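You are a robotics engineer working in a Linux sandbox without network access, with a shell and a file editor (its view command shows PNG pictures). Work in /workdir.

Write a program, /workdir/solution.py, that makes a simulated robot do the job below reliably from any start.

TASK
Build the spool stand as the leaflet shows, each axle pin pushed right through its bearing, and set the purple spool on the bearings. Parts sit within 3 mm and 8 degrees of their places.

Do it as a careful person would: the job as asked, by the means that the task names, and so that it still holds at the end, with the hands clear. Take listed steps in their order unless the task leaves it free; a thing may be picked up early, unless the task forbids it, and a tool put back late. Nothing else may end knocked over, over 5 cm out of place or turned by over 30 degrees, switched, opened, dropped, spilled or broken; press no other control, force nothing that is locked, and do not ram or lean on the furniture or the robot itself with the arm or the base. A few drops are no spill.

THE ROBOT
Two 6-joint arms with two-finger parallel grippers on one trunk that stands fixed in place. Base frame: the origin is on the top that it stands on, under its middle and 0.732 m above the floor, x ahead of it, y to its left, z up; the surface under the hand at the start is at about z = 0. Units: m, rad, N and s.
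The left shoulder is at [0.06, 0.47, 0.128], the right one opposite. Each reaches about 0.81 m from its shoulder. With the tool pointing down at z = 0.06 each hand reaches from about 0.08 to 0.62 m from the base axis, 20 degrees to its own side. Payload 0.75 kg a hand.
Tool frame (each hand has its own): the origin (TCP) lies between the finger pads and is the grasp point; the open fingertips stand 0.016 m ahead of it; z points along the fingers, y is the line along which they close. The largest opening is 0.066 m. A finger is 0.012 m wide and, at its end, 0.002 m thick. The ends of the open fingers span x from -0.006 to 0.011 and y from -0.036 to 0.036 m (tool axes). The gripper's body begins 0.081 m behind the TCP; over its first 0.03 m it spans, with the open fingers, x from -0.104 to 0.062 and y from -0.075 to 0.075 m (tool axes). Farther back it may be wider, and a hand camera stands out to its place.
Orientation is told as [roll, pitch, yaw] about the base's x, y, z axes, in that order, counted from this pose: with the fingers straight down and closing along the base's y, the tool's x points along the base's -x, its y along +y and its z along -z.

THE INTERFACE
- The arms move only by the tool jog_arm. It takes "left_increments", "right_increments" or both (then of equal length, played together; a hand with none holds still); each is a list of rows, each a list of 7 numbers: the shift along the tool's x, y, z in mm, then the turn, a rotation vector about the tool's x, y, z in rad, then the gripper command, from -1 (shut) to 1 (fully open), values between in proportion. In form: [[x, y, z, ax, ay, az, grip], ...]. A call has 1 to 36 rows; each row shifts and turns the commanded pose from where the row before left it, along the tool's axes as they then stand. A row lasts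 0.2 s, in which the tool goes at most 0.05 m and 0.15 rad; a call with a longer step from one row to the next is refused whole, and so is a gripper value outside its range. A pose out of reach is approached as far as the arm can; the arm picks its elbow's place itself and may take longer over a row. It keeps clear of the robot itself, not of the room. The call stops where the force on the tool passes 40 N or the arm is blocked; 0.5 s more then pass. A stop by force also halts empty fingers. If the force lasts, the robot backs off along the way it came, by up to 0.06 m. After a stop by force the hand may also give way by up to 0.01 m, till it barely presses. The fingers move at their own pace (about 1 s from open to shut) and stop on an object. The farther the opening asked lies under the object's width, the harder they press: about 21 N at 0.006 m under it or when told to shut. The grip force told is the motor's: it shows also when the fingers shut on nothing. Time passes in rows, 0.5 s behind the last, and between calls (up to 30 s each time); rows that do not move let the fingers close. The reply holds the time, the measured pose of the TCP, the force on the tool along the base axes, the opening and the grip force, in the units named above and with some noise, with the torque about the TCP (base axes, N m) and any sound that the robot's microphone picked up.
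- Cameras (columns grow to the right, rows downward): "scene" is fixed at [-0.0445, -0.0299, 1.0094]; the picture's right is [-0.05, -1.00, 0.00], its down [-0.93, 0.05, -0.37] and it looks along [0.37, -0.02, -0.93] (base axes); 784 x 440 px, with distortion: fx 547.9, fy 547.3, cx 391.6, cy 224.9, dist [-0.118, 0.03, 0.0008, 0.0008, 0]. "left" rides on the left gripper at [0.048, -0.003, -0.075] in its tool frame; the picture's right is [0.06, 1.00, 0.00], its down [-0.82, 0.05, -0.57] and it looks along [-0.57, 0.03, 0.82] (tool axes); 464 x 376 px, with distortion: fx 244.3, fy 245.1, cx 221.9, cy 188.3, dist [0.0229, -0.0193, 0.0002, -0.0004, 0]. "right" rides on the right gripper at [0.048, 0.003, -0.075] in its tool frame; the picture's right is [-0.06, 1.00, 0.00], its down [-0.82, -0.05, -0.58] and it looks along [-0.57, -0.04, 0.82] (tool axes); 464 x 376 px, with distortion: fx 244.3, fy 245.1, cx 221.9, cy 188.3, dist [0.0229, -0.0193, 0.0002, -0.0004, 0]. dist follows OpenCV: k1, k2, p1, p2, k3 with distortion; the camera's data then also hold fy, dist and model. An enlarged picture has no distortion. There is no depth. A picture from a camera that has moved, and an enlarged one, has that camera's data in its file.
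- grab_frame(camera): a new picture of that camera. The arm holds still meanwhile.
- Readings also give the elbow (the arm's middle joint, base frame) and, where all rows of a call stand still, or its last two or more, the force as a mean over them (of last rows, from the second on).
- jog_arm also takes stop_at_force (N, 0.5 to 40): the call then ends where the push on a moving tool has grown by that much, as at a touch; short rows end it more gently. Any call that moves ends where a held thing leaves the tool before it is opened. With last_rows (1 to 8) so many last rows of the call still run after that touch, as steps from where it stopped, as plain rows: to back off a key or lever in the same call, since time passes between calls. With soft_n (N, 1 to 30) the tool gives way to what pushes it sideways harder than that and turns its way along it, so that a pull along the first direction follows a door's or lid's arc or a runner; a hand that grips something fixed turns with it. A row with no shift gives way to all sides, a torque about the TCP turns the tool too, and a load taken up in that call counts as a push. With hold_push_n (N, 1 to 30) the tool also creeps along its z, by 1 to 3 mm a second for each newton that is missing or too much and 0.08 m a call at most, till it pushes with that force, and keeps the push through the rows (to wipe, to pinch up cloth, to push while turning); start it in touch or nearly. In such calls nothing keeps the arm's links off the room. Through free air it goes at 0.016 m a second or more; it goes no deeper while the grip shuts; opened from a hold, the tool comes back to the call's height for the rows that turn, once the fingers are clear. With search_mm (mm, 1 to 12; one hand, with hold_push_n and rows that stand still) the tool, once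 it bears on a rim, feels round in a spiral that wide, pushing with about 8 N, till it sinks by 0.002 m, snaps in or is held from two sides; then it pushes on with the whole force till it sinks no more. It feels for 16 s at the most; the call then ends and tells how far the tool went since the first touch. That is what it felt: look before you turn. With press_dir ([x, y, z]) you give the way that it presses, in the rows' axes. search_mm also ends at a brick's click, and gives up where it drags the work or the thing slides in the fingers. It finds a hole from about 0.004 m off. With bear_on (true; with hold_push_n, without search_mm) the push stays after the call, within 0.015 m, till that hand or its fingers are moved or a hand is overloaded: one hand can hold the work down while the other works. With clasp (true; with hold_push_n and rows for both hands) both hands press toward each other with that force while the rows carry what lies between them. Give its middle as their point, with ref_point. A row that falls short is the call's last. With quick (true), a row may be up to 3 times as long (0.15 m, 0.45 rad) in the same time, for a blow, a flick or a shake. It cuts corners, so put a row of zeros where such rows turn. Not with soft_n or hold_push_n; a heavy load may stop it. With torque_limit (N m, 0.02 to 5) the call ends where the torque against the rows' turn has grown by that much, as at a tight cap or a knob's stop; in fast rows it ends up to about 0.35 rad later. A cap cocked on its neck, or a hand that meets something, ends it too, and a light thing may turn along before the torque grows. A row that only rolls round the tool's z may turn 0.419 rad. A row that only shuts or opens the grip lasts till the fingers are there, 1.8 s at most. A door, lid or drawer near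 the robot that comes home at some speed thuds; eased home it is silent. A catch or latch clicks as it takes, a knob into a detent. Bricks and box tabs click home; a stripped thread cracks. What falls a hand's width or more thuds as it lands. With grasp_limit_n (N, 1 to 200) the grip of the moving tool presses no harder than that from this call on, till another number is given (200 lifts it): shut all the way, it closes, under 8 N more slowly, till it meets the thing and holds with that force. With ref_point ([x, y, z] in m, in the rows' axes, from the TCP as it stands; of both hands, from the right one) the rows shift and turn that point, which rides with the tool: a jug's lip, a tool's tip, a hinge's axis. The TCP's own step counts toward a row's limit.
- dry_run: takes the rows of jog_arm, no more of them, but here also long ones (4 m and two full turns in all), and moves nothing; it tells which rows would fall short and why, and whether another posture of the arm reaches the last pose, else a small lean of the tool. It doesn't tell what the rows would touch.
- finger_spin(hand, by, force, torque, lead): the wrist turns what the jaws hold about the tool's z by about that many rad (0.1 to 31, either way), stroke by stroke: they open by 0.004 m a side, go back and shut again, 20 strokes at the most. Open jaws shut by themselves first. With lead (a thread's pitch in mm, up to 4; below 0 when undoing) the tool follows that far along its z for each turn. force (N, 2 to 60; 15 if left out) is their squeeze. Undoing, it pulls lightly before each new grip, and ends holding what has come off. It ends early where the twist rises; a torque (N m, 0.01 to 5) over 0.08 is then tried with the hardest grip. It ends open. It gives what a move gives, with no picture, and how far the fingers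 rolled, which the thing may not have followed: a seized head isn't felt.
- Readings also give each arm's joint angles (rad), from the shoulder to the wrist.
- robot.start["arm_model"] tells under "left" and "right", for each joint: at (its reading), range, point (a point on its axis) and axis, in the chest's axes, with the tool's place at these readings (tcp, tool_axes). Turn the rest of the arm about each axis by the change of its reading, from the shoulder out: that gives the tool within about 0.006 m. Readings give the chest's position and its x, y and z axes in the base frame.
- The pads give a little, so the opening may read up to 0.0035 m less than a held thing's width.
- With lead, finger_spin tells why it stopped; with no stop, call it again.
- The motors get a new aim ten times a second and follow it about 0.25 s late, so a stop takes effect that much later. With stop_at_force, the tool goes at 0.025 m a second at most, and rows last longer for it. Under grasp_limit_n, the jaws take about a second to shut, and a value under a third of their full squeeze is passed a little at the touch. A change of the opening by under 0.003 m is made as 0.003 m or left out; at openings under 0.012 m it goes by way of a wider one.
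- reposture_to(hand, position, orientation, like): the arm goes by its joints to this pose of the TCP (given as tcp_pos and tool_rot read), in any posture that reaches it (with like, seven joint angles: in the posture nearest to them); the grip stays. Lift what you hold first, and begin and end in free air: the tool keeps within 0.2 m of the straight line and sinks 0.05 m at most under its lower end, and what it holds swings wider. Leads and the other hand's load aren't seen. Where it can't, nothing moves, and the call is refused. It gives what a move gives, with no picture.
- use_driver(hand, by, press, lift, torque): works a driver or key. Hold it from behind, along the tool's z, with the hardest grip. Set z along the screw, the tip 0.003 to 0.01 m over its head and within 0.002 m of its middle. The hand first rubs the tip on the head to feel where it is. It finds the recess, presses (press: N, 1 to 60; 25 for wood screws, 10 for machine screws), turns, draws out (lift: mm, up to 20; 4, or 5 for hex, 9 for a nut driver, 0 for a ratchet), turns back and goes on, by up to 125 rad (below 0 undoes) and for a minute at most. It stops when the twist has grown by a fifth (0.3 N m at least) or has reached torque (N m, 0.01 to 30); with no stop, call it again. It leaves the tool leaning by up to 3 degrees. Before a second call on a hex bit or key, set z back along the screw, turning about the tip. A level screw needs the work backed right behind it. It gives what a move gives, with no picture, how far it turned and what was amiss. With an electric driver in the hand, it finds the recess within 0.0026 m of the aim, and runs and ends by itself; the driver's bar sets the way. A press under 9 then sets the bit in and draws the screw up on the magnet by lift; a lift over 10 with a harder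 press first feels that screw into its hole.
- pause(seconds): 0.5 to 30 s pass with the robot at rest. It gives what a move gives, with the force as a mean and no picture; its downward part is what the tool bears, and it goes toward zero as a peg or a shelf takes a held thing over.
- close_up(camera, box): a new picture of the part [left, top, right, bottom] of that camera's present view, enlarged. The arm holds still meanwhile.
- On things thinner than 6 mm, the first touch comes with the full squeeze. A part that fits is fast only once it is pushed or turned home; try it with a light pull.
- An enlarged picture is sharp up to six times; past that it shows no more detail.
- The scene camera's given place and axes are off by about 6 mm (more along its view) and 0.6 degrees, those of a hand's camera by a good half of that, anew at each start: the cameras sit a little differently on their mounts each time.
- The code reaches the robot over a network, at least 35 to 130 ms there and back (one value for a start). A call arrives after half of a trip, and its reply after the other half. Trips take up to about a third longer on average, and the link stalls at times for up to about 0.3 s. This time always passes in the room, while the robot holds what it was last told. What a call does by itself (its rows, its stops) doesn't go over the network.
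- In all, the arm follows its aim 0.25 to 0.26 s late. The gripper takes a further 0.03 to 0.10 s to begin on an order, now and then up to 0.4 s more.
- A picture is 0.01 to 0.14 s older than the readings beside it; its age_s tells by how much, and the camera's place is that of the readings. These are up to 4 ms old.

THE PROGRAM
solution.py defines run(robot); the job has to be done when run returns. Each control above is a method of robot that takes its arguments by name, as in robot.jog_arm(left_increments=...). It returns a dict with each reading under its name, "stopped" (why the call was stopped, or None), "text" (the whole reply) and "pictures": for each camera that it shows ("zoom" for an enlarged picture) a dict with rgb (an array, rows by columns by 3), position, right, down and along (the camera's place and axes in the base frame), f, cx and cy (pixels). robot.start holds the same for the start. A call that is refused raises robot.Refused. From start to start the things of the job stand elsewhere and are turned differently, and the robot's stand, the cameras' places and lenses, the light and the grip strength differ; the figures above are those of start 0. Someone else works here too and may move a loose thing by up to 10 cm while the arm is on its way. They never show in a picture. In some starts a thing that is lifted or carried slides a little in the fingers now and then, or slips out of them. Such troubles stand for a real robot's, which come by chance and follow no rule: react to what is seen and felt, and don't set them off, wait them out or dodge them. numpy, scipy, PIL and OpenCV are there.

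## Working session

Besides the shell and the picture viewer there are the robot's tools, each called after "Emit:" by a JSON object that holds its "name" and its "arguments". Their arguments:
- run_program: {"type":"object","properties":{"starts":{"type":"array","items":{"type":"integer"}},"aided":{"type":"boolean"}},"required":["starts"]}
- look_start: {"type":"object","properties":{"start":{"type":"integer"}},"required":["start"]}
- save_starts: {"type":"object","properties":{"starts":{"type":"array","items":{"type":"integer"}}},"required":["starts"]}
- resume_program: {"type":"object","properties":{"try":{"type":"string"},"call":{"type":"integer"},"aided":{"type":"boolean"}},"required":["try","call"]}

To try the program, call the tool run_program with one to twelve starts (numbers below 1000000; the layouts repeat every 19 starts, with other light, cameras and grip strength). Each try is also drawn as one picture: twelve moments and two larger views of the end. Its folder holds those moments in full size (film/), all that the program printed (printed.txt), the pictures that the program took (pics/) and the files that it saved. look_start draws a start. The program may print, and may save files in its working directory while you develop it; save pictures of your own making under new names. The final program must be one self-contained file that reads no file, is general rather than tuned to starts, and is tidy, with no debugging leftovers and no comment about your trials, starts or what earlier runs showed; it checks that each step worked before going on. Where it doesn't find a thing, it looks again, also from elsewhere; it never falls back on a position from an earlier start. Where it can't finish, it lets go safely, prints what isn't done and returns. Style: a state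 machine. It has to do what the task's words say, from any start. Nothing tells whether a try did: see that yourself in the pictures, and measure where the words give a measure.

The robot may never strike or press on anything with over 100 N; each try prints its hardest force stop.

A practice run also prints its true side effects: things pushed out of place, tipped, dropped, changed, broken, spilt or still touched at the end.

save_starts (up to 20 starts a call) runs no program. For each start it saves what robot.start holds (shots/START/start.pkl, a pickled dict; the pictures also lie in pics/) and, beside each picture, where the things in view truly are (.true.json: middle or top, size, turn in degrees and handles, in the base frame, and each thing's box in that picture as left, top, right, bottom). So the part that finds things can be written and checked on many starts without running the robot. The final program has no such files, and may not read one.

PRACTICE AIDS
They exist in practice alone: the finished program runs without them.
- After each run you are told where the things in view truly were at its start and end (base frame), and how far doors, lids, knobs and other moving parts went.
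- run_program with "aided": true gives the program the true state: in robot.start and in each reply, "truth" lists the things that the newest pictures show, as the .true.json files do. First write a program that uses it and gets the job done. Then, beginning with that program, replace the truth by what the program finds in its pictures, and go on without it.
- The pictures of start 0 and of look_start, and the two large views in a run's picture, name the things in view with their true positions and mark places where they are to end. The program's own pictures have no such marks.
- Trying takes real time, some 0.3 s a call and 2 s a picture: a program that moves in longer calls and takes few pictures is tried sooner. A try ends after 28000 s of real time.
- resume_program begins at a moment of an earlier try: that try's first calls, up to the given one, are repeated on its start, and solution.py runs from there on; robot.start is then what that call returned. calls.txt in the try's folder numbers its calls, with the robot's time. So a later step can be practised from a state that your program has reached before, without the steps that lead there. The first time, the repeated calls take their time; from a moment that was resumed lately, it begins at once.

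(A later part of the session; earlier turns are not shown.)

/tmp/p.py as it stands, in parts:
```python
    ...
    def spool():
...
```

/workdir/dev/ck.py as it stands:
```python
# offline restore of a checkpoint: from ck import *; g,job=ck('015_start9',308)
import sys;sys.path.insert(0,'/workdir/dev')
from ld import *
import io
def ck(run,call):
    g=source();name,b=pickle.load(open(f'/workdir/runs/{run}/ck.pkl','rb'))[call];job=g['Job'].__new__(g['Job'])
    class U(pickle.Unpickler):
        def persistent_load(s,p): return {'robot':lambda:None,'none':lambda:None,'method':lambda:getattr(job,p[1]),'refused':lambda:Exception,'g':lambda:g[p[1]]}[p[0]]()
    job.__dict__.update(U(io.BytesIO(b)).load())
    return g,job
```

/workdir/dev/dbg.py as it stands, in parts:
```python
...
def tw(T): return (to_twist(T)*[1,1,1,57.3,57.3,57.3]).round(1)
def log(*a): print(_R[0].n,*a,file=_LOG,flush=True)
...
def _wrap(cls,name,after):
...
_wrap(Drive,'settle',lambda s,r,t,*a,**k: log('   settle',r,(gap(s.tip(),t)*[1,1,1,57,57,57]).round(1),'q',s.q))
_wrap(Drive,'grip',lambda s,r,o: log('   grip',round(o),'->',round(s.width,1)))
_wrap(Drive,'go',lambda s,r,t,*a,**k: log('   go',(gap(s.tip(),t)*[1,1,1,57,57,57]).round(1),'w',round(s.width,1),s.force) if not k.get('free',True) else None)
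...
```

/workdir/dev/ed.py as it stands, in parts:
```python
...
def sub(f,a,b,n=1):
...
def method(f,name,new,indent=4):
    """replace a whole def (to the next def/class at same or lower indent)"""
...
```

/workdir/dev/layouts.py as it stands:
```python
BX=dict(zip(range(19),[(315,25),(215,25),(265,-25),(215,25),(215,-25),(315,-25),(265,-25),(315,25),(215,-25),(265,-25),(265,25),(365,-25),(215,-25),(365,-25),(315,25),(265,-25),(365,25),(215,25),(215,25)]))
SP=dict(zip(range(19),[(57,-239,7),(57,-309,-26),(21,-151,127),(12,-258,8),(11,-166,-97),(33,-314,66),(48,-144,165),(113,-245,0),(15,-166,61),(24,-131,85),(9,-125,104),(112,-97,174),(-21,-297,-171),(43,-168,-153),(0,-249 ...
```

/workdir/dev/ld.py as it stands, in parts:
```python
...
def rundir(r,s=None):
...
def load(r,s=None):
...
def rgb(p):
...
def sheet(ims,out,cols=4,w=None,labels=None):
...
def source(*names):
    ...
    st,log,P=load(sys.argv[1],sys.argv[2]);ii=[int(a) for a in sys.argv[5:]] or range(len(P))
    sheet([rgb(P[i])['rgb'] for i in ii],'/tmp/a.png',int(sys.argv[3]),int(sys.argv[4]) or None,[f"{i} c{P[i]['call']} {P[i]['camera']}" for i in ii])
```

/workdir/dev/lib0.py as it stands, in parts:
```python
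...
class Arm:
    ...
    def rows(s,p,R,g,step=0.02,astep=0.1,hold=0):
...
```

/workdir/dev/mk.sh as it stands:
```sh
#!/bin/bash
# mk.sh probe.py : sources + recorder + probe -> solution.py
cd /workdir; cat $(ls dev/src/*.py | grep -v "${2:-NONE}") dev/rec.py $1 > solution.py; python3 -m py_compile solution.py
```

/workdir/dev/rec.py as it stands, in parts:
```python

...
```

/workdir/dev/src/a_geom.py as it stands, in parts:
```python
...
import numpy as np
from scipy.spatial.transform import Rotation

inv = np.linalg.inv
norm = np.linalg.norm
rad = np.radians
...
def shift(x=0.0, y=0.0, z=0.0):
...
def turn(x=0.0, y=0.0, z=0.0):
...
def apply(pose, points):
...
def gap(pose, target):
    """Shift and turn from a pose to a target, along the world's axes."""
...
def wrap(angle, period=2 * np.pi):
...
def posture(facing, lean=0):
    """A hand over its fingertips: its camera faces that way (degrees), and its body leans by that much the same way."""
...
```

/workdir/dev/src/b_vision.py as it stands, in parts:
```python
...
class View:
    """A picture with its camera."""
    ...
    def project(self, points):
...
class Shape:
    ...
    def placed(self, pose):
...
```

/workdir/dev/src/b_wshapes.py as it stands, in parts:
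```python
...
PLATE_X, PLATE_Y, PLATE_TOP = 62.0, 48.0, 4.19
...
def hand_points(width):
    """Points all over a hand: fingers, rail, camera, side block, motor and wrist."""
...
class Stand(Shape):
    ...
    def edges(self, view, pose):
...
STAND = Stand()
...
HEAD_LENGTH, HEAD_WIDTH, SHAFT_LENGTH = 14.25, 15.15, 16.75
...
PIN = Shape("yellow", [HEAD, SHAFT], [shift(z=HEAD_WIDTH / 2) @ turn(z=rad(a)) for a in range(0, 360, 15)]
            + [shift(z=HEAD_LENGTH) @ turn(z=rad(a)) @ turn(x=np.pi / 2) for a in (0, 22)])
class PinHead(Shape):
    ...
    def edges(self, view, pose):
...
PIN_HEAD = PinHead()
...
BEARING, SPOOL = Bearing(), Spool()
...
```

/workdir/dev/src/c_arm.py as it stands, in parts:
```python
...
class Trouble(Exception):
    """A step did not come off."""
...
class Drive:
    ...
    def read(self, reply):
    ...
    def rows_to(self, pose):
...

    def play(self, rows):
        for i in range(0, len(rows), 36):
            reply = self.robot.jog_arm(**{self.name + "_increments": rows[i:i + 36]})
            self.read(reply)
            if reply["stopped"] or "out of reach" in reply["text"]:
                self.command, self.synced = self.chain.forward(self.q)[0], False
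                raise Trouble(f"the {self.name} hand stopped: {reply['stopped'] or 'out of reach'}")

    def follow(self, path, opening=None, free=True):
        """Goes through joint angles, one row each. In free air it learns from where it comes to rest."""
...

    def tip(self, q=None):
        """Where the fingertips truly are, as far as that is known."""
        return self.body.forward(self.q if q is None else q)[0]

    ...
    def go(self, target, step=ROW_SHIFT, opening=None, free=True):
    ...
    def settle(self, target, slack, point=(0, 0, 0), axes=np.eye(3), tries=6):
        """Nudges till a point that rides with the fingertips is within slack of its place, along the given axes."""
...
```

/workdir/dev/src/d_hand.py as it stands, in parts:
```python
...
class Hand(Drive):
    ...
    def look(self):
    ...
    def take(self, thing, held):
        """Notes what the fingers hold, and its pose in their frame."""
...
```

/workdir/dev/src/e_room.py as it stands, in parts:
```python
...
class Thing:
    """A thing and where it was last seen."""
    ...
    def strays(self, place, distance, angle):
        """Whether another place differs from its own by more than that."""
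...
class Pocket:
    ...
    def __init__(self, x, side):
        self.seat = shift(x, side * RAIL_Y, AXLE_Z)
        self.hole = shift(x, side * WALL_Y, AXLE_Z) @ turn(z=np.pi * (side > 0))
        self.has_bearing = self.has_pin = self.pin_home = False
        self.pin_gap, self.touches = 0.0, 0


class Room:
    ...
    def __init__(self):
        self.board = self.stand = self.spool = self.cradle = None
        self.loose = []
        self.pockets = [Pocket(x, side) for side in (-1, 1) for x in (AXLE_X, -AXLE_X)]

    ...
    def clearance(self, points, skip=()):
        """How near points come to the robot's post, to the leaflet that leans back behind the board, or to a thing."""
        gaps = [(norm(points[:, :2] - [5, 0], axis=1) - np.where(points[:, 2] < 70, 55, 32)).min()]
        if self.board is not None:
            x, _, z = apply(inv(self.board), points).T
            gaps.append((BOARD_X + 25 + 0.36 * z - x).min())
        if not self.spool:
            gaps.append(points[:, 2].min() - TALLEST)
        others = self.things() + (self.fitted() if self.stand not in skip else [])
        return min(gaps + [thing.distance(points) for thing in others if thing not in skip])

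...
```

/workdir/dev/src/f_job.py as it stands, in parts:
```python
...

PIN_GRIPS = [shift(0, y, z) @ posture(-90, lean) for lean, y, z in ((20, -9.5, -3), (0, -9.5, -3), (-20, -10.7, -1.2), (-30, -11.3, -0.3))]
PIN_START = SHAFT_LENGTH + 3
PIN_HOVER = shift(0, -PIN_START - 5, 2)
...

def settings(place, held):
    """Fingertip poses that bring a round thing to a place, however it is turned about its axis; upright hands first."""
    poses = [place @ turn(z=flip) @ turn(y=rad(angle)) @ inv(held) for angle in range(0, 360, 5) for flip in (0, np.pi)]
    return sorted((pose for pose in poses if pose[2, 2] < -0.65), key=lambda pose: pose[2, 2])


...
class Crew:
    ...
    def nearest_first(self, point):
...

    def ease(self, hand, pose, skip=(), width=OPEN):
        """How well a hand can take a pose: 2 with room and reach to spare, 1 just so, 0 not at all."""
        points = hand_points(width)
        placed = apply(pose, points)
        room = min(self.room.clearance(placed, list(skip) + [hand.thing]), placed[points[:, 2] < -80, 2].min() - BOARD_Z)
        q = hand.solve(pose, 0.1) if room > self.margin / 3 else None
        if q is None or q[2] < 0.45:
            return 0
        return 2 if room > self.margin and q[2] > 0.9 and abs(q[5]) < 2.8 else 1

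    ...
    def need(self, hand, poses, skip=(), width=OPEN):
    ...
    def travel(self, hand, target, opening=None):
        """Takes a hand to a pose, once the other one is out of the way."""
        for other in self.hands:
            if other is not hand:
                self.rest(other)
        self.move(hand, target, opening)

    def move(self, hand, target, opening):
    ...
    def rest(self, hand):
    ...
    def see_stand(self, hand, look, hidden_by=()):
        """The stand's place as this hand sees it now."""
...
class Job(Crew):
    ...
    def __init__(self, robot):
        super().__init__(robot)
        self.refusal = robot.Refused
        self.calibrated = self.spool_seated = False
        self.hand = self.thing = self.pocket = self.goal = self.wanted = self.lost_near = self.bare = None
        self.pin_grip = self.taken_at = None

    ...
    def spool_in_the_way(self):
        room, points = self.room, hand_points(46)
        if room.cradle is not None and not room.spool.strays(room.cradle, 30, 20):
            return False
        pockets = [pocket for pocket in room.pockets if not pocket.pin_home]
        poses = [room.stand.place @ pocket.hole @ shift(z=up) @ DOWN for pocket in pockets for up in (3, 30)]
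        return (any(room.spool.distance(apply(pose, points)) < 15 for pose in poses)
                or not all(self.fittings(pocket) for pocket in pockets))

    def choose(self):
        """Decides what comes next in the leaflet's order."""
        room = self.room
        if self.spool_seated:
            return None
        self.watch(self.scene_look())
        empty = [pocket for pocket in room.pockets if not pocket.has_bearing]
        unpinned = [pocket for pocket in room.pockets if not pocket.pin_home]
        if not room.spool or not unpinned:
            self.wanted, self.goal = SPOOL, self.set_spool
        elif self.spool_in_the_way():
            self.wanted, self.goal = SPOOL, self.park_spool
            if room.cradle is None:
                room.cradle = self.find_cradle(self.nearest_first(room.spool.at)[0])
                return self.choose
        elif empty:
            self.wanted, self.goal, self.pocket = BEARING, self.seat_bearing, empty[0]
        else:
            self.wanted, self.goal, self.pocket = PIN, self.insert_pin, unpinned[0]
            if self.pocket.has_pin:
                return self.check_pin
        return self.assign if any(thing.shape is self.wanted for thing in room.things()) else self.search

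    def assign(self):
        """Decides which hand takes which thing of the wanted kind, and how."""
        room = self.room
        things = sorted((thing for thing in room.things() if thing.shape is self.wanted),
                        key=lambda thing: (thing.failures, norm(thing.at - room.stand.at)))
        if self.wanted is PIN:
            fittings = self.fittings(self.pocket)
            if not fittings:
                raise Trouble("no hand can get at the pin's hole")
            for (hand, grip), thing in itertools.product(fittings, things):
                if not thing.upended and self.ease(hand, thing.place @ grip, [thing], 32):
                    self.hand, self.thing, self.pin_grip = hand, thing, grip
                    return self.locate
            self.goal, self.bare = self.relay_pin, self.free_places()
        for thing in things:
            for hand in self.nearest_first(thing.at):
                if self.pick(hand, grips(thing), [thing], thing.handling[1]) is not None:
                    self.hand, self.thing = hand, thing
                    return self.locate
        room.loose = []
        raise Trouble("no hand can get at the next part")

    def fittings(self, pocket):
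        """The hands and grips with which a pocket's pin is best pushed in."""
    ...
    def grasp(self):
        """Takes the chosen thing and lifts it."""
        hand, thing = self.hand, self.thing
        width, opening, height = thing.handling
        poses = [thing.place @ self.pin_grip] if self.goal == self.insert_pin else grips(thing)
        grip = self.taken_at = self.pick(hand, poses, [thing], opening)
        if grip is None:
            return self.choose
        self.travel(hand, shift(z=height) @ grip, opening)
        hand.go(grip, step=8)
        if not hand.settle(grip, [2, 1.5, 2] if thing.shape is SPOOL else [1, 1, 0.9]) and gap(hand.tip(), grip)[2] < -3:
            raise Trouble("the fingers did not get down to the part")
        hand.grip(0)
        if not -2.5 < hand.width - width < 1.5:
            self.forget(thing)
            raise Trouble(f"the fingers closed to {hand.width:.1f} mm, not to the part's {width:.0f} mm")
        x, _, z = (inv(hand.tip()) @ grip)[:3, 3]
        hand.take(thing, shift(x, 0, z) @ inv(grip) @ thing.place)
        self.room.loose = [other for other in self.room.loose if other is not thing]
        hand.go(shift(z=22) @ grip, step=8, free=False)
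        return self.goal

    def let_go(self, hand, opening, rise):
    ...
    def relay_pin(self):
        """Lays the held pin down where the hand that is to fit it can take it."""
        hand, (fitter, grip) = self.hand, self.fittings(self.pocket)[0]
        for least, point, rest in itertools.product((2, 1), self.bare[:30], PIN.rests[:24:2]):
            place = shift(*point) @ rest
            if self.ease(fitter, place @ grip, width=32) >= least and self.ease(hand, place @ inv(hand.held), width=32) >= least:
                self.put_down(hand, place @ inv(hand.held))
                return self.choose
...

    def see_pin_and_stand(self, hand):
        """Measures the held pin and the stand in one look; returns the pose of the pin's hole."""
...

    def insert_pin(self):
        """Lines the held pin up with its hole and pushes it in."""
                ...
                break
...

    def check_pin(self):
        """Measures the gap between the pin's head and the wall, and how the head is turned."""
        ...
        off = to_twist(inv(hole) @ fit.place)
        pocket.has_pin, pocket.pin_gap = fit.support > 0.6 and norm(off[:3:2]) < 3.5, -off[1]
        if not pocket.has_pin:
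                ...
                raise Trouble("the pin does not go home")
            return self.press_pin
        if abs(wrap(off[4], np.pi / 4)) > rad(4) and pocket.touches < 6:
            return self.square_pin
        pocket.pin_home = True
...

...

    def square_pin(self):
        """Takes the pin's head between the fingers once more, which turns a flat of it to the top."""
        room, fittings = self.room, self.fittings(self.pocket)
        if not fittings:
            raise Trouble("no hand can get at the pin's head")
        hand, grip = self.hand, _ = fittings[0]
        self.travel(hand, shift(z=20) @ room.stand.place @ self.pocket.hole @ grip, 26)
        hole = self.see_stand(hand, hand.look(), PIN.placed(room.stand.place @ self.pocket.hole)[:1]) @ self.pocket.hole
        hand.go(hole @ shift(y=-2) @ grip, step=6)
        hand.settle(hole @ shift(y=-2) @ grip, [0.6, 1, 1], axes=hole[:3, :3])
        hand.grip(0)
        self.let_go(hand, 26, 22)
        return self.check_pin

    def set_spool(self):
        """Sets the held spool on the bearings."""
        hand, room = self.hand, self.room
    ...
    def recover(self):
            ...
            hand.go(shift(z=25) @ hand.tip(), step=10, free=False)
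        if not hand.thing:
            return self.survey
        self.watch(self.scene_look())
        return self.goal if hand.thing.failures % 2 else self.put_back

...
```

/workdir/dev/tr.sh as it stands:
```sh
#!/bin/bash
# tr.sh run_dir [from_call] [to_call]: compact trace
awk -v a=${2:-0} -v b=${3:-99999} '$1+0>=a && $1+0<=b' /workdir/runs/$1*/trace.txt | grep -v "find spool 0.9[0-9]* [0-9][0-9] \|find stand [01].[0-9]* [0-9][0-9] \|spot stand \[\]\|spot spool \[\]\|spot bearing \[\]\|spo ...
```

```bash
cd /workdir; python3 - <<'E'
import sys;sys.path.insert(0,'dev')
from ed import *
sub(G,"from scipy.spatial.transform","from scipy.spatial import cKDTree\nfrom scipy.spatial.transform")
s=open(J).read();a=s.index('PIN_GRIPS = ');b=s.index('PIN_START = ')
open(J,'w').write(s[:a]+'''PIN_GRIPS = [shift(0, y, z) @ posture(-90, lean) for lean, y, z in ((20, -9.5, -3), (0, -9.5, -3), (-15, -11, -1.5))]
'''+s[b:])
sub(J,'''def settings(place, held):''','''def holds(pocket):
    """Fingertip poses, in the stand's frame, that press on the plate across from a pocket and lean away from it."""
    end, side = np.sign(pocket.seat[:2, 3])
    return [shift(-10 * end, -39 * side, PLATE_TOP + 1.5) @ turn(x=side * rad(away), y=-end * rad(along)) @ posture(-side * 90 + facing)
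            for facing in (0, 30, -30, 60, -60, 90, -90) for away in (15, 25, 35) for along in (0, 15)]


def settings(place, held):''')
sub(R,"self.spool = self.cradle = None","self.spool = self.cradle = self.holder = None")
sub(R,'''        if not self.spool:
''','''        if self.holder is not None:
            gaps.append(self.holder.query(points)[0].min() - 10)
        if not self.spool:
''')
sub(R,"to the leaflet that leans back behind the board, or to a thing.","the leaflet behind the board, a thing, or a hand that holds the stand.")
method(J,'fittings','''
    def fitting(self, pocket):
        """The hand that pushes in a pocket's pin, its grip, and the other hand's hold on the stand; or None."""
        stand, hole = self.room.stand, self.room.stand.place @ pocket.hole
        hand, holder = self.nearest_first(apply(hole, [0, -100, 0]))
        for least, grip in itertools.product((2, 1), PIN_GRIPS):
            poses = [hole @ back @ grip for back in (shift(), PIN_HOVER, shift(z=30) @ PIN_HOVER, shift(z=30))]
            if all(self.ease(hand, pose, [stand], 26) >= least for pose in poses):
                taken = cKDTree(np.vstack([apply(pose, hand_points(26)) for pose in poses]))
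                for hold in holds(pocket):
                    pose = stand.place @ hold
                    if taken.query(apply(pose, hand_points(0)))[0].min() > 30 and self.ease(holder, pose, [stand], 0) >= least:
                        return hand, grip, hold
        return None
''')
sub(J,"not all(self.fittings(pocket) for pocket in pockets)","not all(self.fitting(pocket) for pocket in pockets)")
sub(J,'''            fittings = self.fittings(self.pocket)
            if not fittings:
                raise Trouble("no hand can get at the pin's hole")
            for (hand, grip), thing in itertools.product(fittings, things):
                if not thing.upended and self.ease(hand, thing.place @ grip, [thing], 32):
                    self.hand, self.thing, self.pin_grip = hand, thing, grip
                    return self.locate
''','''            fitting = self.fitting(self.pocket)
            if fitting is None:
                raise Trouble("no hand can get at the pin's hole")
            self.fitter, self.pin_grip, self.hold = fitting
            for thing in things:
                if not thing.upended and self.ease(self.fitter, thing.place @ self.pin_grip, [thing], 32):
                    self.hand, self.thing = self.fitter, thing
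                    return self.locate
''')
sub(J,"self.pin_grip = self.taken_at = None","self.fitter = self.pin_grip = self.hold = self.taken_at = None")
sub(J,"hand, (fitter, grip) = self.hand, self.fittings(self.pocket)[0]","hand, fitter, grip = self.hand, self.fitter, self.pin_grip")
sub(J,"self.wanted, self.goal, self.pocket = PIN, self.insert_pin, unpinned[0]","self.wanted, self.goal, self.pocket = PIN, self.hold_stand, unpinned[0]")
sub(J,"if self.goal == self.insert_pin else","if self.goal == self.hold_stand else")
sub(J,'''        for other in self.hands:
            if other is not hand:
                self.rest(other)
        self.move(hand, target, opening)
''','''        if self.room.holder is None:
            self.rest(self.other(hand))
        self.move(hand, target, opening)
''')
sub(J,"once the other one is out of the way.","once the other one is out of the way or holds the stand.")
sub(J,'''    def ease(self, hand''','''    def other(self, hand):
        return self.hands[1 - self.hands.index(hand)]

    def ease(self, hand''')
sub(A,'''    def play(self, rows):
        for i in range(0, len(rows), 36):
            reply = self.robot.jog_arm(**{self.name + "_increments": rows[i:i + 36]})
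''','''    def play(self, rows, **manner):
        for i in range(0, len(rows), 36):
            reply = self.robot.jog_arm(**{self.name + "_increments": rows[i:i + 36]}, **manner)
''')
sub(A,'''    def tip(self, q=None):''','''    def bear_down(self, force):
        """Presses straight down, and keeps that up till the hand is next moved."""
        self.play(self.rows_to(self.command) * 10, hold_push_n=force, bear_on=True, press_dir=(-self.command[2, :3]).tolist())
        self.synced = False

    def tip(self, q=None):''')
s=open(J).read();a=s.index('    def insert_pin');b=s.index('    def check_pin')
open(J,'w').write(s[:a]+'''    def hold_stand(self):
        """The free hand presses the stand onto the board, so that the pin cannot push it along."""
        holder, room = self.other(self.hand), self.room
        stand = room.stand.place
        self.travel(holder, self.need(holder, [shift(z=45) @ stand @ self.hold], width=30), 30)
        seen = self.see_stand(holder, holder.look())
        if Thing(STAND, stand).strays(seen, 12, 8):
            return self.put_back
        holder.go(shift(z=25) @ seen @ self.hold, opening=1)
        holder.settle(shift(z=25) @ seen @ self.hold, [2, 1, 2], axes=seen[:3, :3])
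        holder.go(shift(z=2) @ seen @ self.hold, step=6)
        room.holder = cKDTree(apply(holder.tip(), hand_points(0)))
        holder.bear_down(15)
        if abs(gap(holder.tip(), seen @ self.hold)[2]) > 3.5:
            raise Trouble("the fingertips do not stand on the stand's plate")
        return self.insert_pin

    def release_stand(self):
        if self.room.holder is not None:
            holder, self.room.holder = self.other(self.fitter), None
            holder.go(shift(z=10) @ holder.tip(), step=5, free=False)
            holder.go(shift(z=35) @ holder.tip(), step=12)
            self.rest(holder)

    def insert_pin(self):
        """Lines the held pin up with its hole and pushes it in."""
        hand, pocket, room = self.hand, self.pocket, self.room
        self.travel(hand, self.need(hand, [room.stand.place @ pocket.hole @ PIN_HOVER @ inv(hand.held)], [room.stand], 24))
        seen = self.see_pin_and_stand(hand)
        for _ in range(3):
            start = seen @ shift(y=-PIN_START) @ inv(hand.held)
            hand.go(start, step=6)
            hand.settle(start, [0.6, 1.5, 0.6], apply(hand.held, [0, SHAFT_LENGTH, 0]), seen[:3, :3])
            seen = self.see_pin_and_stand(hand)
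            if norm(apply(inv(seen) @ hand.tip() @ hand.held, [0, SHAFT_LENGTH, 0])[::2]) < 1.0:
                break
        pin, held = hand.thing, hand.held
        hand.take(None, None)
        pocket.has_pin = True
        hand.go(seen @ shift(y=3) @ inv(held), step=2, free=False)
        seen = self.see_stand(hand, hand.look(), PIN.placed(hand.tip() @ held)) @ pocket.hole
        if (inv(seen) @ hand.tip() @ held)[1, 3] < -8:
            hand.go(hand.tip() @ held @ shift(y=-PIN_START) @ inv(held), step=3, free=False)
            hand.take(pin, held)
            pocket.has_pin = False
            raise Trouble("the pin does not go in")
        hand.follow([hand.q], free=False)
        self.let_go(hand, 26, 22)
        self.release_stand()
        return self.check_pin

'''+s[b:])
method(J,'square_pin','''
    def square_pin(self):
        """Takes the pin's head as it is turned, and turns a flat of it to the top."""
        room, pocket, hand = self.room, self.pocket, self.hand
        hole = room.stand.place @ pocket.hole
        grip = inv(hole) @ self.need(hand, [hole @ shift(y=-1.5) @ grip for grip in PIN_GRIPS], [room.stand], 26)
        turned = turn(y=pocket.pin_roll) @ grip
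        self.travel(hand, shift(z=20) @ hole @ turned, 26)
        hole = self.see_stand(hand, hand.look(), PIN.placed(hole)[:1]) @ pocket.hole
        hand.go(hole @ turned, step=6)
        hand.settle(hole @ turned, [0.8, 1, 1], axes=hole[:3, :3])
        hand.grip(0)
        hand.go(hole @ grip, step=1, free=False)
        self.let_go(hand, 26, 22)
        return self.check_pin
''')
sub(J,"pocket.has_pin, pocket.pin_gap = fit.support > 0.6 and norm(off[:3:2]) < 3.5, -off[1]","pocket.has_pin = fit.support > 0.6 and norm(off[:3:2]) < 3.5\n        pocket.pin_gap, pocket.pin_roll = -off[1], wrap(off[4], np.pi / 4)")
sub(J,"if abs(wrap(off[4], np.pi / 4)) > rad(4) and pocket.touches < 6:","if abs(pocket.pin_roll) > rad(5) and pocket.touches < 5:")
sub(R,"self.pin_gap, self.touches = 0.0, 0","self.pin_gap, self.pin_roll, self.touches = 0.0, 0.0, 0")
sub(J,'''        if not hand.thing:
            return self.survey
''','''        self.release_stand()
        if not hand.thing:
            return self.survey
''')
sub(D,"press_pin","press_pin hold_stand")
sub(D,"_wrap(Drive,'grip'","_wrap(Drive,'bear_down',lambda s,r,f: log('   bear',s.force,tw(s.tip())[:3],_R[0].last['text'][-150:].replace('\\n',' ')))\n_wrap(Drive,'grip'")
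E
cat > /tmp/t.py <<'E'
import sys;sys.path.insert(0,'/workdir/dev')
from ck import *
from layouts import *
import time
g,job=ck('015_start9',308);globals().update({k:v for k,v in g.items() if k[0]!='_'})
room=job.room;room.loose=[];room.holder=None;room.cradle=None
for h in job.hands: h.thing=None;h.body.zero=h.chain.zero
for p in room.pockets: p.has_pin=p.pin_home=False
def show():
    o=[]
    for p in room.pockets:
        f=job.fitting(p)
        if f is None: o.append('   none   ');continue
        k=[i for i,h in enumerate(holds(p)) if np.allclose(h,f[2])][0];gi=[i for i,x in enumerate(PIN_GRIPS) if x is f[1]][0]
        o.append(f'{f[0].name[0]}{(20,0,-15)[gi]:+3d} {(0,30,-30,60,-60,90,-90)[k//6]:+3d}/{(15,25,35)[k%6//2]}/{k%2}')
    return ' | '.join(o)
for i in range(19):
    bx,by=BX[i];sx,sy,a=SP[i];t=time.time()
    room.stand.place=shift(bx,by,9);room.board=shift(bx+10,by,9);room.spool.place=shift(bx+sx,by+sy,79)@turn(z=rad(a-90))
    room.loose=[Thing(PIN,shift(bx-44,by+134+52*k,16.5)@turn(z=-np.pi/2)) for k in range(4)]
    way=job.spool_in_the_way()
    if way: room.spool.place=shift(bx+30,by-230,79)
    print(f'{i:2d}',bx,by,'park' if way else '    ',show(),round(time.time()-t,1))
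E
OMP_NUM_THREADS=1 python3 /tmp/t.py
```

```text
 0 315 25      l+20  +0/15/0 | l+20 -30/25/0 | r +0  +0/25/0 | r+20  +0/15/0 0.4
 1 215 25      l+20  +0/15/0 | l+20  +0/15/0 | r+20  +0/15/0 | r+20  +0/15/0 0.2
 2 265 -25 park l+20  +0/15/0 | l+20  +0/15/0 | r +0  +0/25/0 | r +0  +0/25/0 0.1
 3 215 25      l+20 -30/15/1 | l+20 +30/15/0 | r +0  +0/25/0 | r +0  +0/25/0 0.4
 4 215 -25 park l+20  +0/15/0 | l+20  +0/15/0 | r +0  +0/25/0 | r +0  +0/25/0 0.9
 5 315 -25      l+20  +0/15/0 | l+20  +0/15/0 | r+20  +0/15/0 | r+20  +0/15/0 0.4
 6 265 -25 park l+20  +0/15/0 | l+20  +0/15/0 | r +0  +0/25/0 | r +0  +0/25/0 0.2
 7 315 25      l+20  +0/15/0 | l+20  +0/15/0 | r+20  +0/15/0 | r+20  +0/15/0 0.4
 8 215 -25 park l+20  +0/15/0 | l+20  +0/15/0 | r +0  +0/25/0 | r +0  +0/25/0 0.2
 9 265 -25 park l+20  +0/15/0 | l+20  +0/15/0 | r +0  +0/25/0 | r +0  +0/25/0 0.2
10 265 25 park l+20  +0/15/0 | l+20  +0/15/0 | r +0  +0/25/0 | r +0  +0/25/0 0.2
11 365 -25 park l+20  +0/15/0 | l+20  +0/15/0 | r +0  +0/25/0 | r +0  +0/25/0 0.2
12 215 -25      l+20  +0/15/0 | l+20  +0/15/0 | r+20  +0/15/0 | r+20  +0/15/0 0.4
13 365 -25 park l+20  +0/15/0 | l+20  +0/15/0 | r +0  +0/25/0 | r +0  +0/25/0 0.2
14 315 25      l+20 -30/35/0 | l+20 +30/15/0 | r +0  +0/25/0 | r-15  +0/35/0 0.6
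15 265 -25      l+20 -30/15/1 | l+20 +30/15/1 | r-15  +0/35/0 | r-15  +0/35/0 1.2
16 365 25      l+20  +0/15/1 | l+20  +0/15/0 | r +0  +0/25/0 | r +0  +0/25/0 0.5
17 215 25 park l+20  +0/15/0 | l+20  +0/15/0 | r +0  +0/25/0 | r +0  +0/25/0 0.2
18 215 25      l+20  +0/15/0 | l+20  +0/15/0 | r+20  +0/15/0 | r+20  +0/15/0 0.4
```

```bash
cd /workdir; dev/mk.sh dev/dbg.py; cat > dev/pins.sh <<'E'
#!/bin/bash
# pin-related summary of a run
grep "HOLD_ST\|bear \[\|tip at\|find head\|!!\|SQUARE\|PRESS\|  go .* w 1[34]\|INSERT" /workdir/runs/$1*/trace.txt | awk '/find head/{if($1==l)next; l=$1} {print}' | sed 's/  */ /g; s/\[ /[/g; s/\. /  /g;s/  */ /g; s/ at \[[^]]*\] moved//; s/pin in hand//' | cut -c1-${2:-120}
E
chmod +x dev/pins.sh
```

```text
(no output)
```

Emit:
{"name": "run_program", "arguments": {"starts": [9,0]}}

```text
start 9: the program ran to its end; ended at 823 s after 446 calls; force stops 0; side effects: none; picture: runs/018_start9/film.png
truly, at the start (base frame, m): ball bearing middle [0.333, 0.265, 0.02], turned 0.0 degrees; axle pin middle [0.221, 0.265, 0.017], turned -90.0 degrees; ball bearing middle [0.333, 0.217, 0.02], turned 0.0 degrees; axle pin middle [0.221, 0.213, 0.017], turned -90.0 degrees; ball bearing middle [0.333, 0.169, 0.02], turned 0.0 degrees; axle pin middle [0.221, 0.161, 0.017], turned -90.0 degrees; ball bearing middle [0.334, 0.121, 0.02], turned 0.0 degrees; axle pin middle [0.221, 0.109, 0.017], turned -90.0 degrees; small filament spool middle [0.289, -0.156, 0.079], turned 85.0 degrees; stand base middle [0.265, -0.025, 0.022], turned -90.0 degrees; stand kit board middle [0.275, -0.025, 0.009], turned -90.0 degrees; spool stand leaflet middle [0.542, -0.017, 0.133], turned -91.0 degrees
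truly, at the end (base frame, m): ball bearing middle [0.251, -0.003, 0.026], turned -2.0 degrees; axle pin middle [0.251, 0.004, 0.026], turned 179.0 degrees; axle pin middle [0.324, 0.004, 0.026], turned 180.0 degrees; ball bearing middle [0.251, -0.051, 0.026], turned 0.0 degrees; axle pin middle [0.251, -0.058, 0.026], turned 0.0 degrees; small filament spool middle [0.288, -0.026, 0.098], turned 90.0 degrees
The stand is built and the spool is on it.
calls 446

start 0: the program ran to its end; ended at 297 s after 177 calls; force stops 0; side effects: none; picture: runs/018_start0/film.png
truly, at the start (base frame, m): ball bearing middle [0.384, 0.315, 0.02], turned 0.0 degrees; axle pin middle [0.271, 0.315, 0.017], turned -90.0 degrees; ball bearing middle [0.384, 0.267, 0.02], turned 0.0 degrees; axle pin middle [0.271, 0.263, 0.017], turned -90.0 degrees; ball bearing middle [0.384, 0.219, 0.02], turned 0.0 degrees; axle pin middle [0.271, 0.211, 0.017], turned -90.0 degrees; ball bearing middle [0.384, 0.171, 0.02], turned 0.0 degrees; axle pin middle [0.271, 0.159, 0.017], turned -90.0 degrees; small filament spool middle [0.372, -0.214, 0.079], turned 7.0 degrees; stand base middle [0.315, 0.025, 0.022], turned -90.0 degrees; stand kit board middle [0.325, 0.025, 0.009], turned -90.0 degrees
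truly, at the end (base frame, m): ball bearing middle [0.352, 0.049, 0.026], turned 0.0 degrees; axle pin middle [0.271, 0.315, 0.017], turned -90.0 degrees; ball bearing middle [0.279, 0.002, 0.026], turned 0.0 degrees; axle pin middle [0.271, 0.263, 0.017], turned -90.0 degrees; ball bearing middle [0.4, 0.218, 0.021], turned 169.0 degrees; axle pin middle [0.271, 0.211, 0.017], turned -90.0 degrees; ball bearing middle [0.351, 0.002, 0.026], turned 0.0 degrees; axle pin middle [0.271, 0.159, 0.017], turned -90.0 degrees; small filament spool middle [0.372, -0.214, 0.079], turned 7.0 degrees
Trouble in seat_bearing: the left hand stopped: stopped in row 5 (left hand): the held thing left the tool; the commanded pose is now the measured one
Trouble in grasp: the fingers did not get down to the part
Trouble in grasp: the fingers did not get down to the part
Trouble in grasp: the fingers did not get down to the part
Trouble in grasp: the fingers did not get down to the part
Not done: 1 bearing(s), 4 pin(s), 1 spool not in place.
calls 177
```

View /workdir/runs/018_start9/film.png

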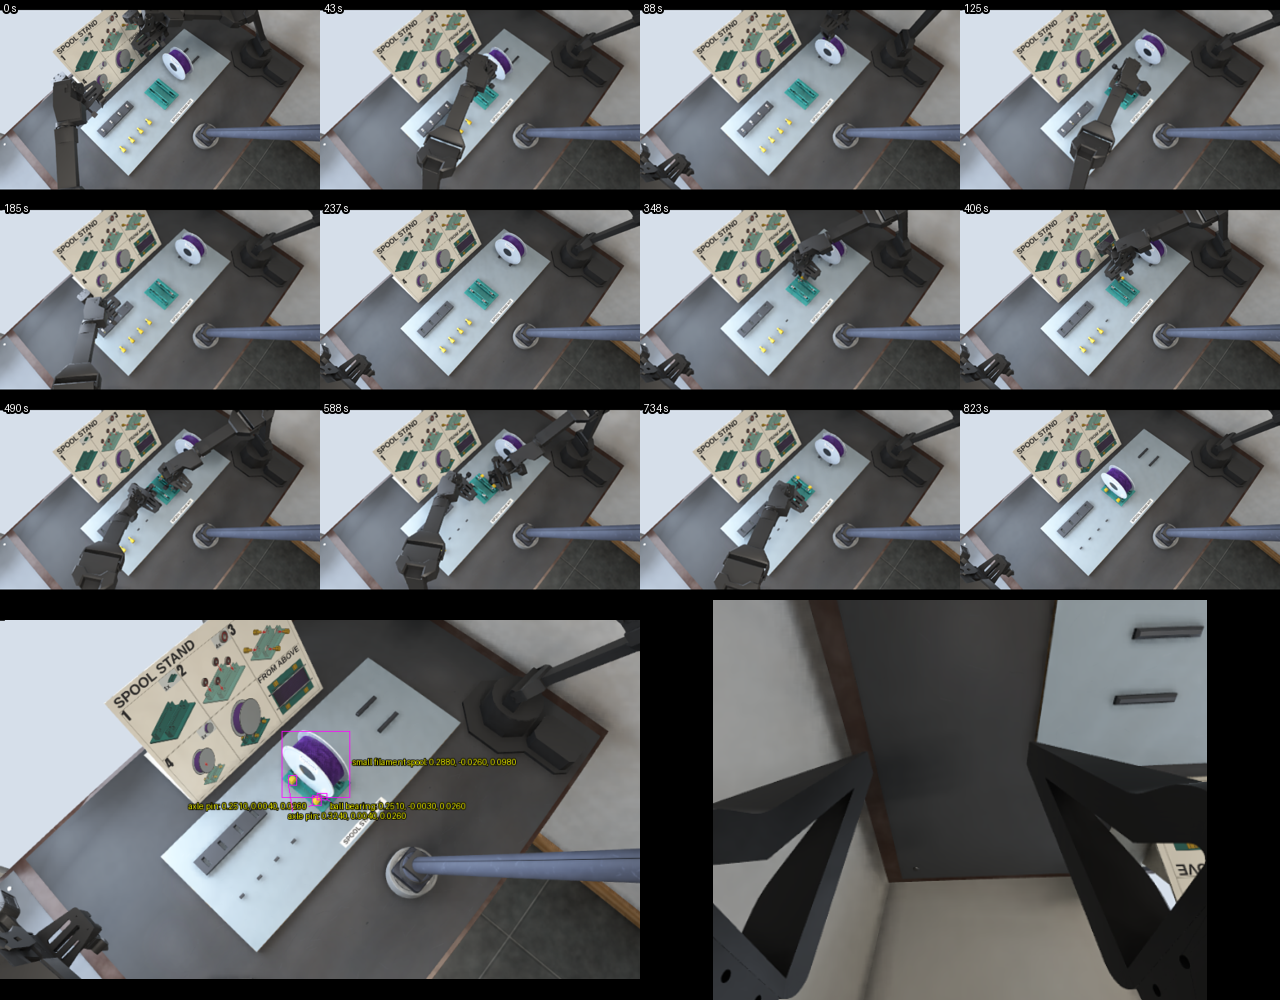

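```bash
cd /workdir; dev/pins.sh 018_start9 110; n=$(grep -m1 SET_SPOOL runs/018_start9/trace.txt | cut -d' ' -f1);  dev/tr.sh 018_start9 $((n-8)) | sed 's/ q \[.*//'
```

```text
156 go [0.7 -1.6 0.4 -0.3 -0.2 -0.1] w 14.1 [-1.5 2.6 -2.2]
158 go [-0.4 0.3 -2.9 0.3 0.1 -0.2] w 14.1 [-1.2 3.5 0.8]
170 go [0.6 -0.1 -0.7 -0.2 -0.1 -0.1] w 14.1 [-1.4 -0.3 -1.7]
170 HOLD_STAND right t 283.6
176 bear [0.4 1.9 20 ] [255.1 0.1 15.6] about the tool's z of: [5.411, -0.698] chest position: [-0.0001, -0.0,
176 INSERT_PIN right t 301.0
179  [-0.1 -9.1 -3 ] tip at hole [-6 -2.2 5.1] [0.2 -0.7 0.6]
182  [-0.1 -9.1 -3 ] tip at hole [-0.8 -4.8 -0.7] [-0.6 0.5 0.1]
187  [-0.1 -9.1 -3 ] tip at hole [-0.7 -3.6 0.4] [0.1 -1 -0 ]
188 go [-0.4 2.8 -0.3 0.5 -0.2 0.1] w 14.1 [-1.2 -3.4 -1.7]
199 find head 0.87 182 [0.9 0 -0 -2.6 10.5 -1.8]
199 SQUARE_PIN right t 
206 go [-0.4 -0.2 -0.2 -0.1 -0.1 -0.1] w 14.1 [0 -0.4 0.4]
211 find head 0.99 213 [0.3 0.2 0.2 -0.1 5.6 -0.8]
211 SQUARE_PIN right t 
216 go [0.1 -0.4 -0.1 -0.2 -0.1 0 ] w 14.1 [2.3 1.6 0.4]
221 find head 0.99 199 [0.7 0.3 0 -0.1 10.6 -0.4]
221 SQUARE_PIN right t 
226 go [0.1 -0.6 -0.7 -0.2 -0.1 -0.1] w 14.1 [1.7 2.2 0.3]
231 find head 0.99 199 [0.7 0.3 0.1 -0.4 10.6 0.1]
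231 SQUARE_PIN right t 
236 go [-0.3 -0.7 -0 -0.2 -0.1 -0 ] w 14.1 [6.9 11 2.5]
241 find head 0.96 215 [-0.2 0.1 0.2 -0.6 0 -0.6]
252 go [-0.4 -2.1 0.2 -0.1 -0 0.1] w 14.1 [-2.2 4.1 -2.6]
255 go [-0.4 -1 -0.9 -0.1 0.1 0.1] w 14.1 [1.4 -5.2 0.4]
266 go [-0.7 -0.7 -1.1 -0.3 -0.2 -0.4] w 14.1 [2.1 14.6 3.1]
266 HOLD_STAND right t 458.6
272 bear [0.2 2.9 19.8] [280.9 -14.5 16.5] about the tool's z of: [4.887, -1.047] chest position: [-0.0001, -0
272 INSERT_PIN right t 475.9
275  [-0 -11.7 1 ] tip at hole [-5.7 -6.1 -1.5] [-3.5 0.7 0.8]
280  [-0.1 -11.6 1.2] tip at hole [-0.5 -3.4 0.2] [-0.4 0.5 0.2]
281 go [-1.2 2.6 0.4 0.6 -0.3 0.2] w 14.1 [1.5 3.5 0.4]
292 find head 0.85 133 [0.3 0.8 -0.4 -0.3 9.2 0.1]
292 SQUARE_PIN right t 
297 go [-0.5 0.1 -0.8 0.2 0.2 0.1] w 14.1 [1.3 3.9 -1.7]
302 find head 0.99 226 [0.2 0.2 0.2 -0.4 -1 0.3]
313 go [0.3 -0.6 0.9 -0.1 0.2 -0.1] w 14.1 [-0.5 -3.2 0.7]
313 HOLD_STAND left t 548.2
321 bear [-2.9 -3.6 20.6] [266.2 -84.8 15.6] the tool's z of: [5.76, -0.349] chest position: [-0.0001, -0.0, 0
321 INSERT_PIN left t 571.9
324  [-0.1 -9.7 1 ] tip at hole [4.3 -2.5 -2.6] [-4 -0.1 0.1]
327  [-0.1 -9.7 1.8] tip at hole [0.8 -3.8 -1 ] [0.5 0.2 0.2]
332  [-0.1 -9.8 2.1] tip at hole [0.3 -2.2 -0.2] [0.4 0.2 0.3]
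333 go [-1.6 -2.7 0.6 -0.3 0.1 -0.1] w 13.9 [0.5 0.6 -1 ]
346 find head 0.72 146 [0.7 0.3 0.3 -0.1 11.2 0.4]
346 SQUARE_PIN right t 
354 go [-0.7 0 -0.2 -0.3 0.1 0.1] w 14.1 [-6.1 -11.2 -4.2]
359 find head 0.99 199 [0.3 0.1 0.1 -1.2 9.1 -0.5]
359 SQUARE_PIN right t 
365 go [0.3 0.3 0 -0.1 -0.1 -0.1] w 14.1 [-1.7 -2.1 -1.2]
370 find head 0.99 211 [-0.2 0.1 0.2 -0.1 2.7 -1.3]
381 go [0 0.2 0.9 -0.1 -0.1 0.1] w 14.1 [0.8 -5.6 1.4]
381 HOLD_STAND left t 683.2
387 bear [-0.9 -3.9 19.4] [293.8 -72.6 14 ] the tool's z of: [1.571, -4.363] chest position: [-0.0001, -0.0, 0
387 INSERT_PIN left t 701.8
390  [-0.1 -10.7 -1.9] tip at hole [0.8 -2.6 3.3] [0.1 -0 0.2]
394  [-0.1 -10.7 -1.6] tip at hole [1.2 -2.9 -0.5] [-0.1 -0.3 -0.1]
400  [-0.1 -10.7 -1.5] tip at hole [0.6 -2.9 -0.2] [-0.2 -0.1 -0.1]
401 go [-1 -3.2 0.9 -0.5 -0.1 0.2] w 14.1 [0.6 2.9 1.3]
413 find head 0.82 176 [0.3 0.6 0.3 0.1 12.2 0.3]
413 SQUARE_PIN right t 
419 go [0.9 0 -1.2 -0.2 0.2 -0.1] w 14.1 [1.3 5.6 1.1]
425 find head 1.0 226 [-0.2 -0.2 -0.2 -0.3 -0.4 -1.5]
426 LOCATE right t 
429 find spool 0.69 78 at [291.1 -257.5 79.3 -0.2 -0 0.2] moved [0.2 0.3 0.3 -0.2 -0 0.2]
429 GRASP right t 
432 settle True [-0.2 -0.4 1 0.2 -0 -0.1]
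433 grip 0 -> 49.7
434 go [-0.4 0.3 2.1 0.2 -0.1 0 ] w 49.7 [-0.3 -1 -7.6]
434 SET_SPOOL right t 794.0
436 find spool 1.0 112 at [250.9 -139.6 112.3 -0 0.3 -0.7] moved [0.9 0 1.4 0 0 -0.5]
436 find stand 0.8 361 at [285.4 -28.5 9.5 -0.2 0.4 -0.4] moved [3 4.4 0.5 -0.2 0.4 -0.1]
440 settle True [0.1 -0.4 0.1 0 -0.4 -0 ]
441 go [-0.1 -0 -1.3 -0.2 0.1 -0.2] w 49.7 [-1 -2 -5.4]
442 grip 66 -> 65.8
443 CHECK_SPOOL right t 809.0
445 find spool 0.99 110 at [283.6 -26.5 97.7 0.3 -0.1 -0.6] moved [-2.1 1.7 -1.8 0.3 -0.1 -0.1]
445 find stand 0.0 0 at [291.3 -29.7 7.5 -0 0 -0.5] moved [5.5 -1.5 -1.5 -0 0 -0 ]
445 FINISH right t 
```

```bash
cd /workdir; cat > dev/ov.py <<'E'
# ov.py run start cols width call... : overlay the fitted outlines on the pictures of those calls
import sys;sys.path.insert(0,'dev')
from ld import *
g=source();globals().update({k:v for k,v in g.items() if k[0]!='_'})
st,log,P=load(sys.argv[1],sys.argv[2]);F=pickle.load(open(rundir(sys.argv[1],sys.argv[2])+'/fits.pkl','rb'))
SH=dict(stand=STAND,pin=PIN,head=PIN_HEAD,bearing=BEARING,spool=SPOOL);ims=[];cs=[int(a) for a in sys.argv[5:]]
for c in cs:
    p=[p for p in P if p['call']==c][0];v=View(rgb(p));im=v.rgb.copy();seen=set()
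    for n,name,pose,cam,bl in F:
        if n==c and name not in seen:
            seen.add(name)
            for u in v.project(apply(pose,SH[name].edges(v,pose)[0])): cv2.circle(im,tuple(np.rint(u).astype(int).tolist()),0,(255,0,0),-1)
    ims.append(im)
sheet(ims,'/tmp/a.png',int(sys.argv[3]),int(sys.argv[4]) or None,cs)
E
python3 dev/ov.py 18 9 3 464 199 241 413; dev/tr.sh 018_start9 | grep "find stand" | awk '{print $1,$7,$8,$12}' | tr -d '[]' | awk '$1>140' | tr '\n' ';'
```

```text
142 262.3 -29.3 0;173 260.4 -29.2 -0.3;179 266.1 -34.4 -1.1;182 266.1 -34.2 -1.2;187 266 -34.3 -1.1;189 265.8 -34.8 -1.2;198 270 -41.1 -0.9;201 269.5 -42.9 -1.1;210 270.1 -41 -0.9;213 269.2 -42.5 -1;220 269.5 -40.5 -0.9;223 269 -42.2 -1.1;230 269.2 -40.2 -0.9;233 268.2 -41.7 -1.2;240 268.7 -39.6 -0.9;269 266.1 -45 0.1;275 271.6 -48.7 -1.1;280 271.7 -48.5 -0.9;282 271.2 -48.7 -0.9;291 275.6 -55.6 -2.2;294 274.1 -55.9 -2.1;301 275.2 -54.3 -3.1;317 273.3 -54.1 -2.9;324 276.7 -51.1 -2.5;327 276.7 -51.3 -2.6;332 276.6 -50.5 -2.5;334 277 -50.4 -2.7;345 279.6 -39.9 -2.7;348 281 -38.3 -2.6;358 279.8 -39.7 -2.8;361 281.2 -38.3 -2.6;369 278.6 -40.1 -2.7;384 281.5 -40.7 -2.1;390 281.7 -38 -1.9;394 281.9 -37.5 -1.9;400 282.1 -37.3 -1.9;402 283.1 -37 -1.7;412 284.2 -28.2 -0.9;415 285.5 -26.4 -0.8;424 282.6 -33 -0.1;436 285.4 -28.5 -0.4;445 291.3 -29.7 -0.5;
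```

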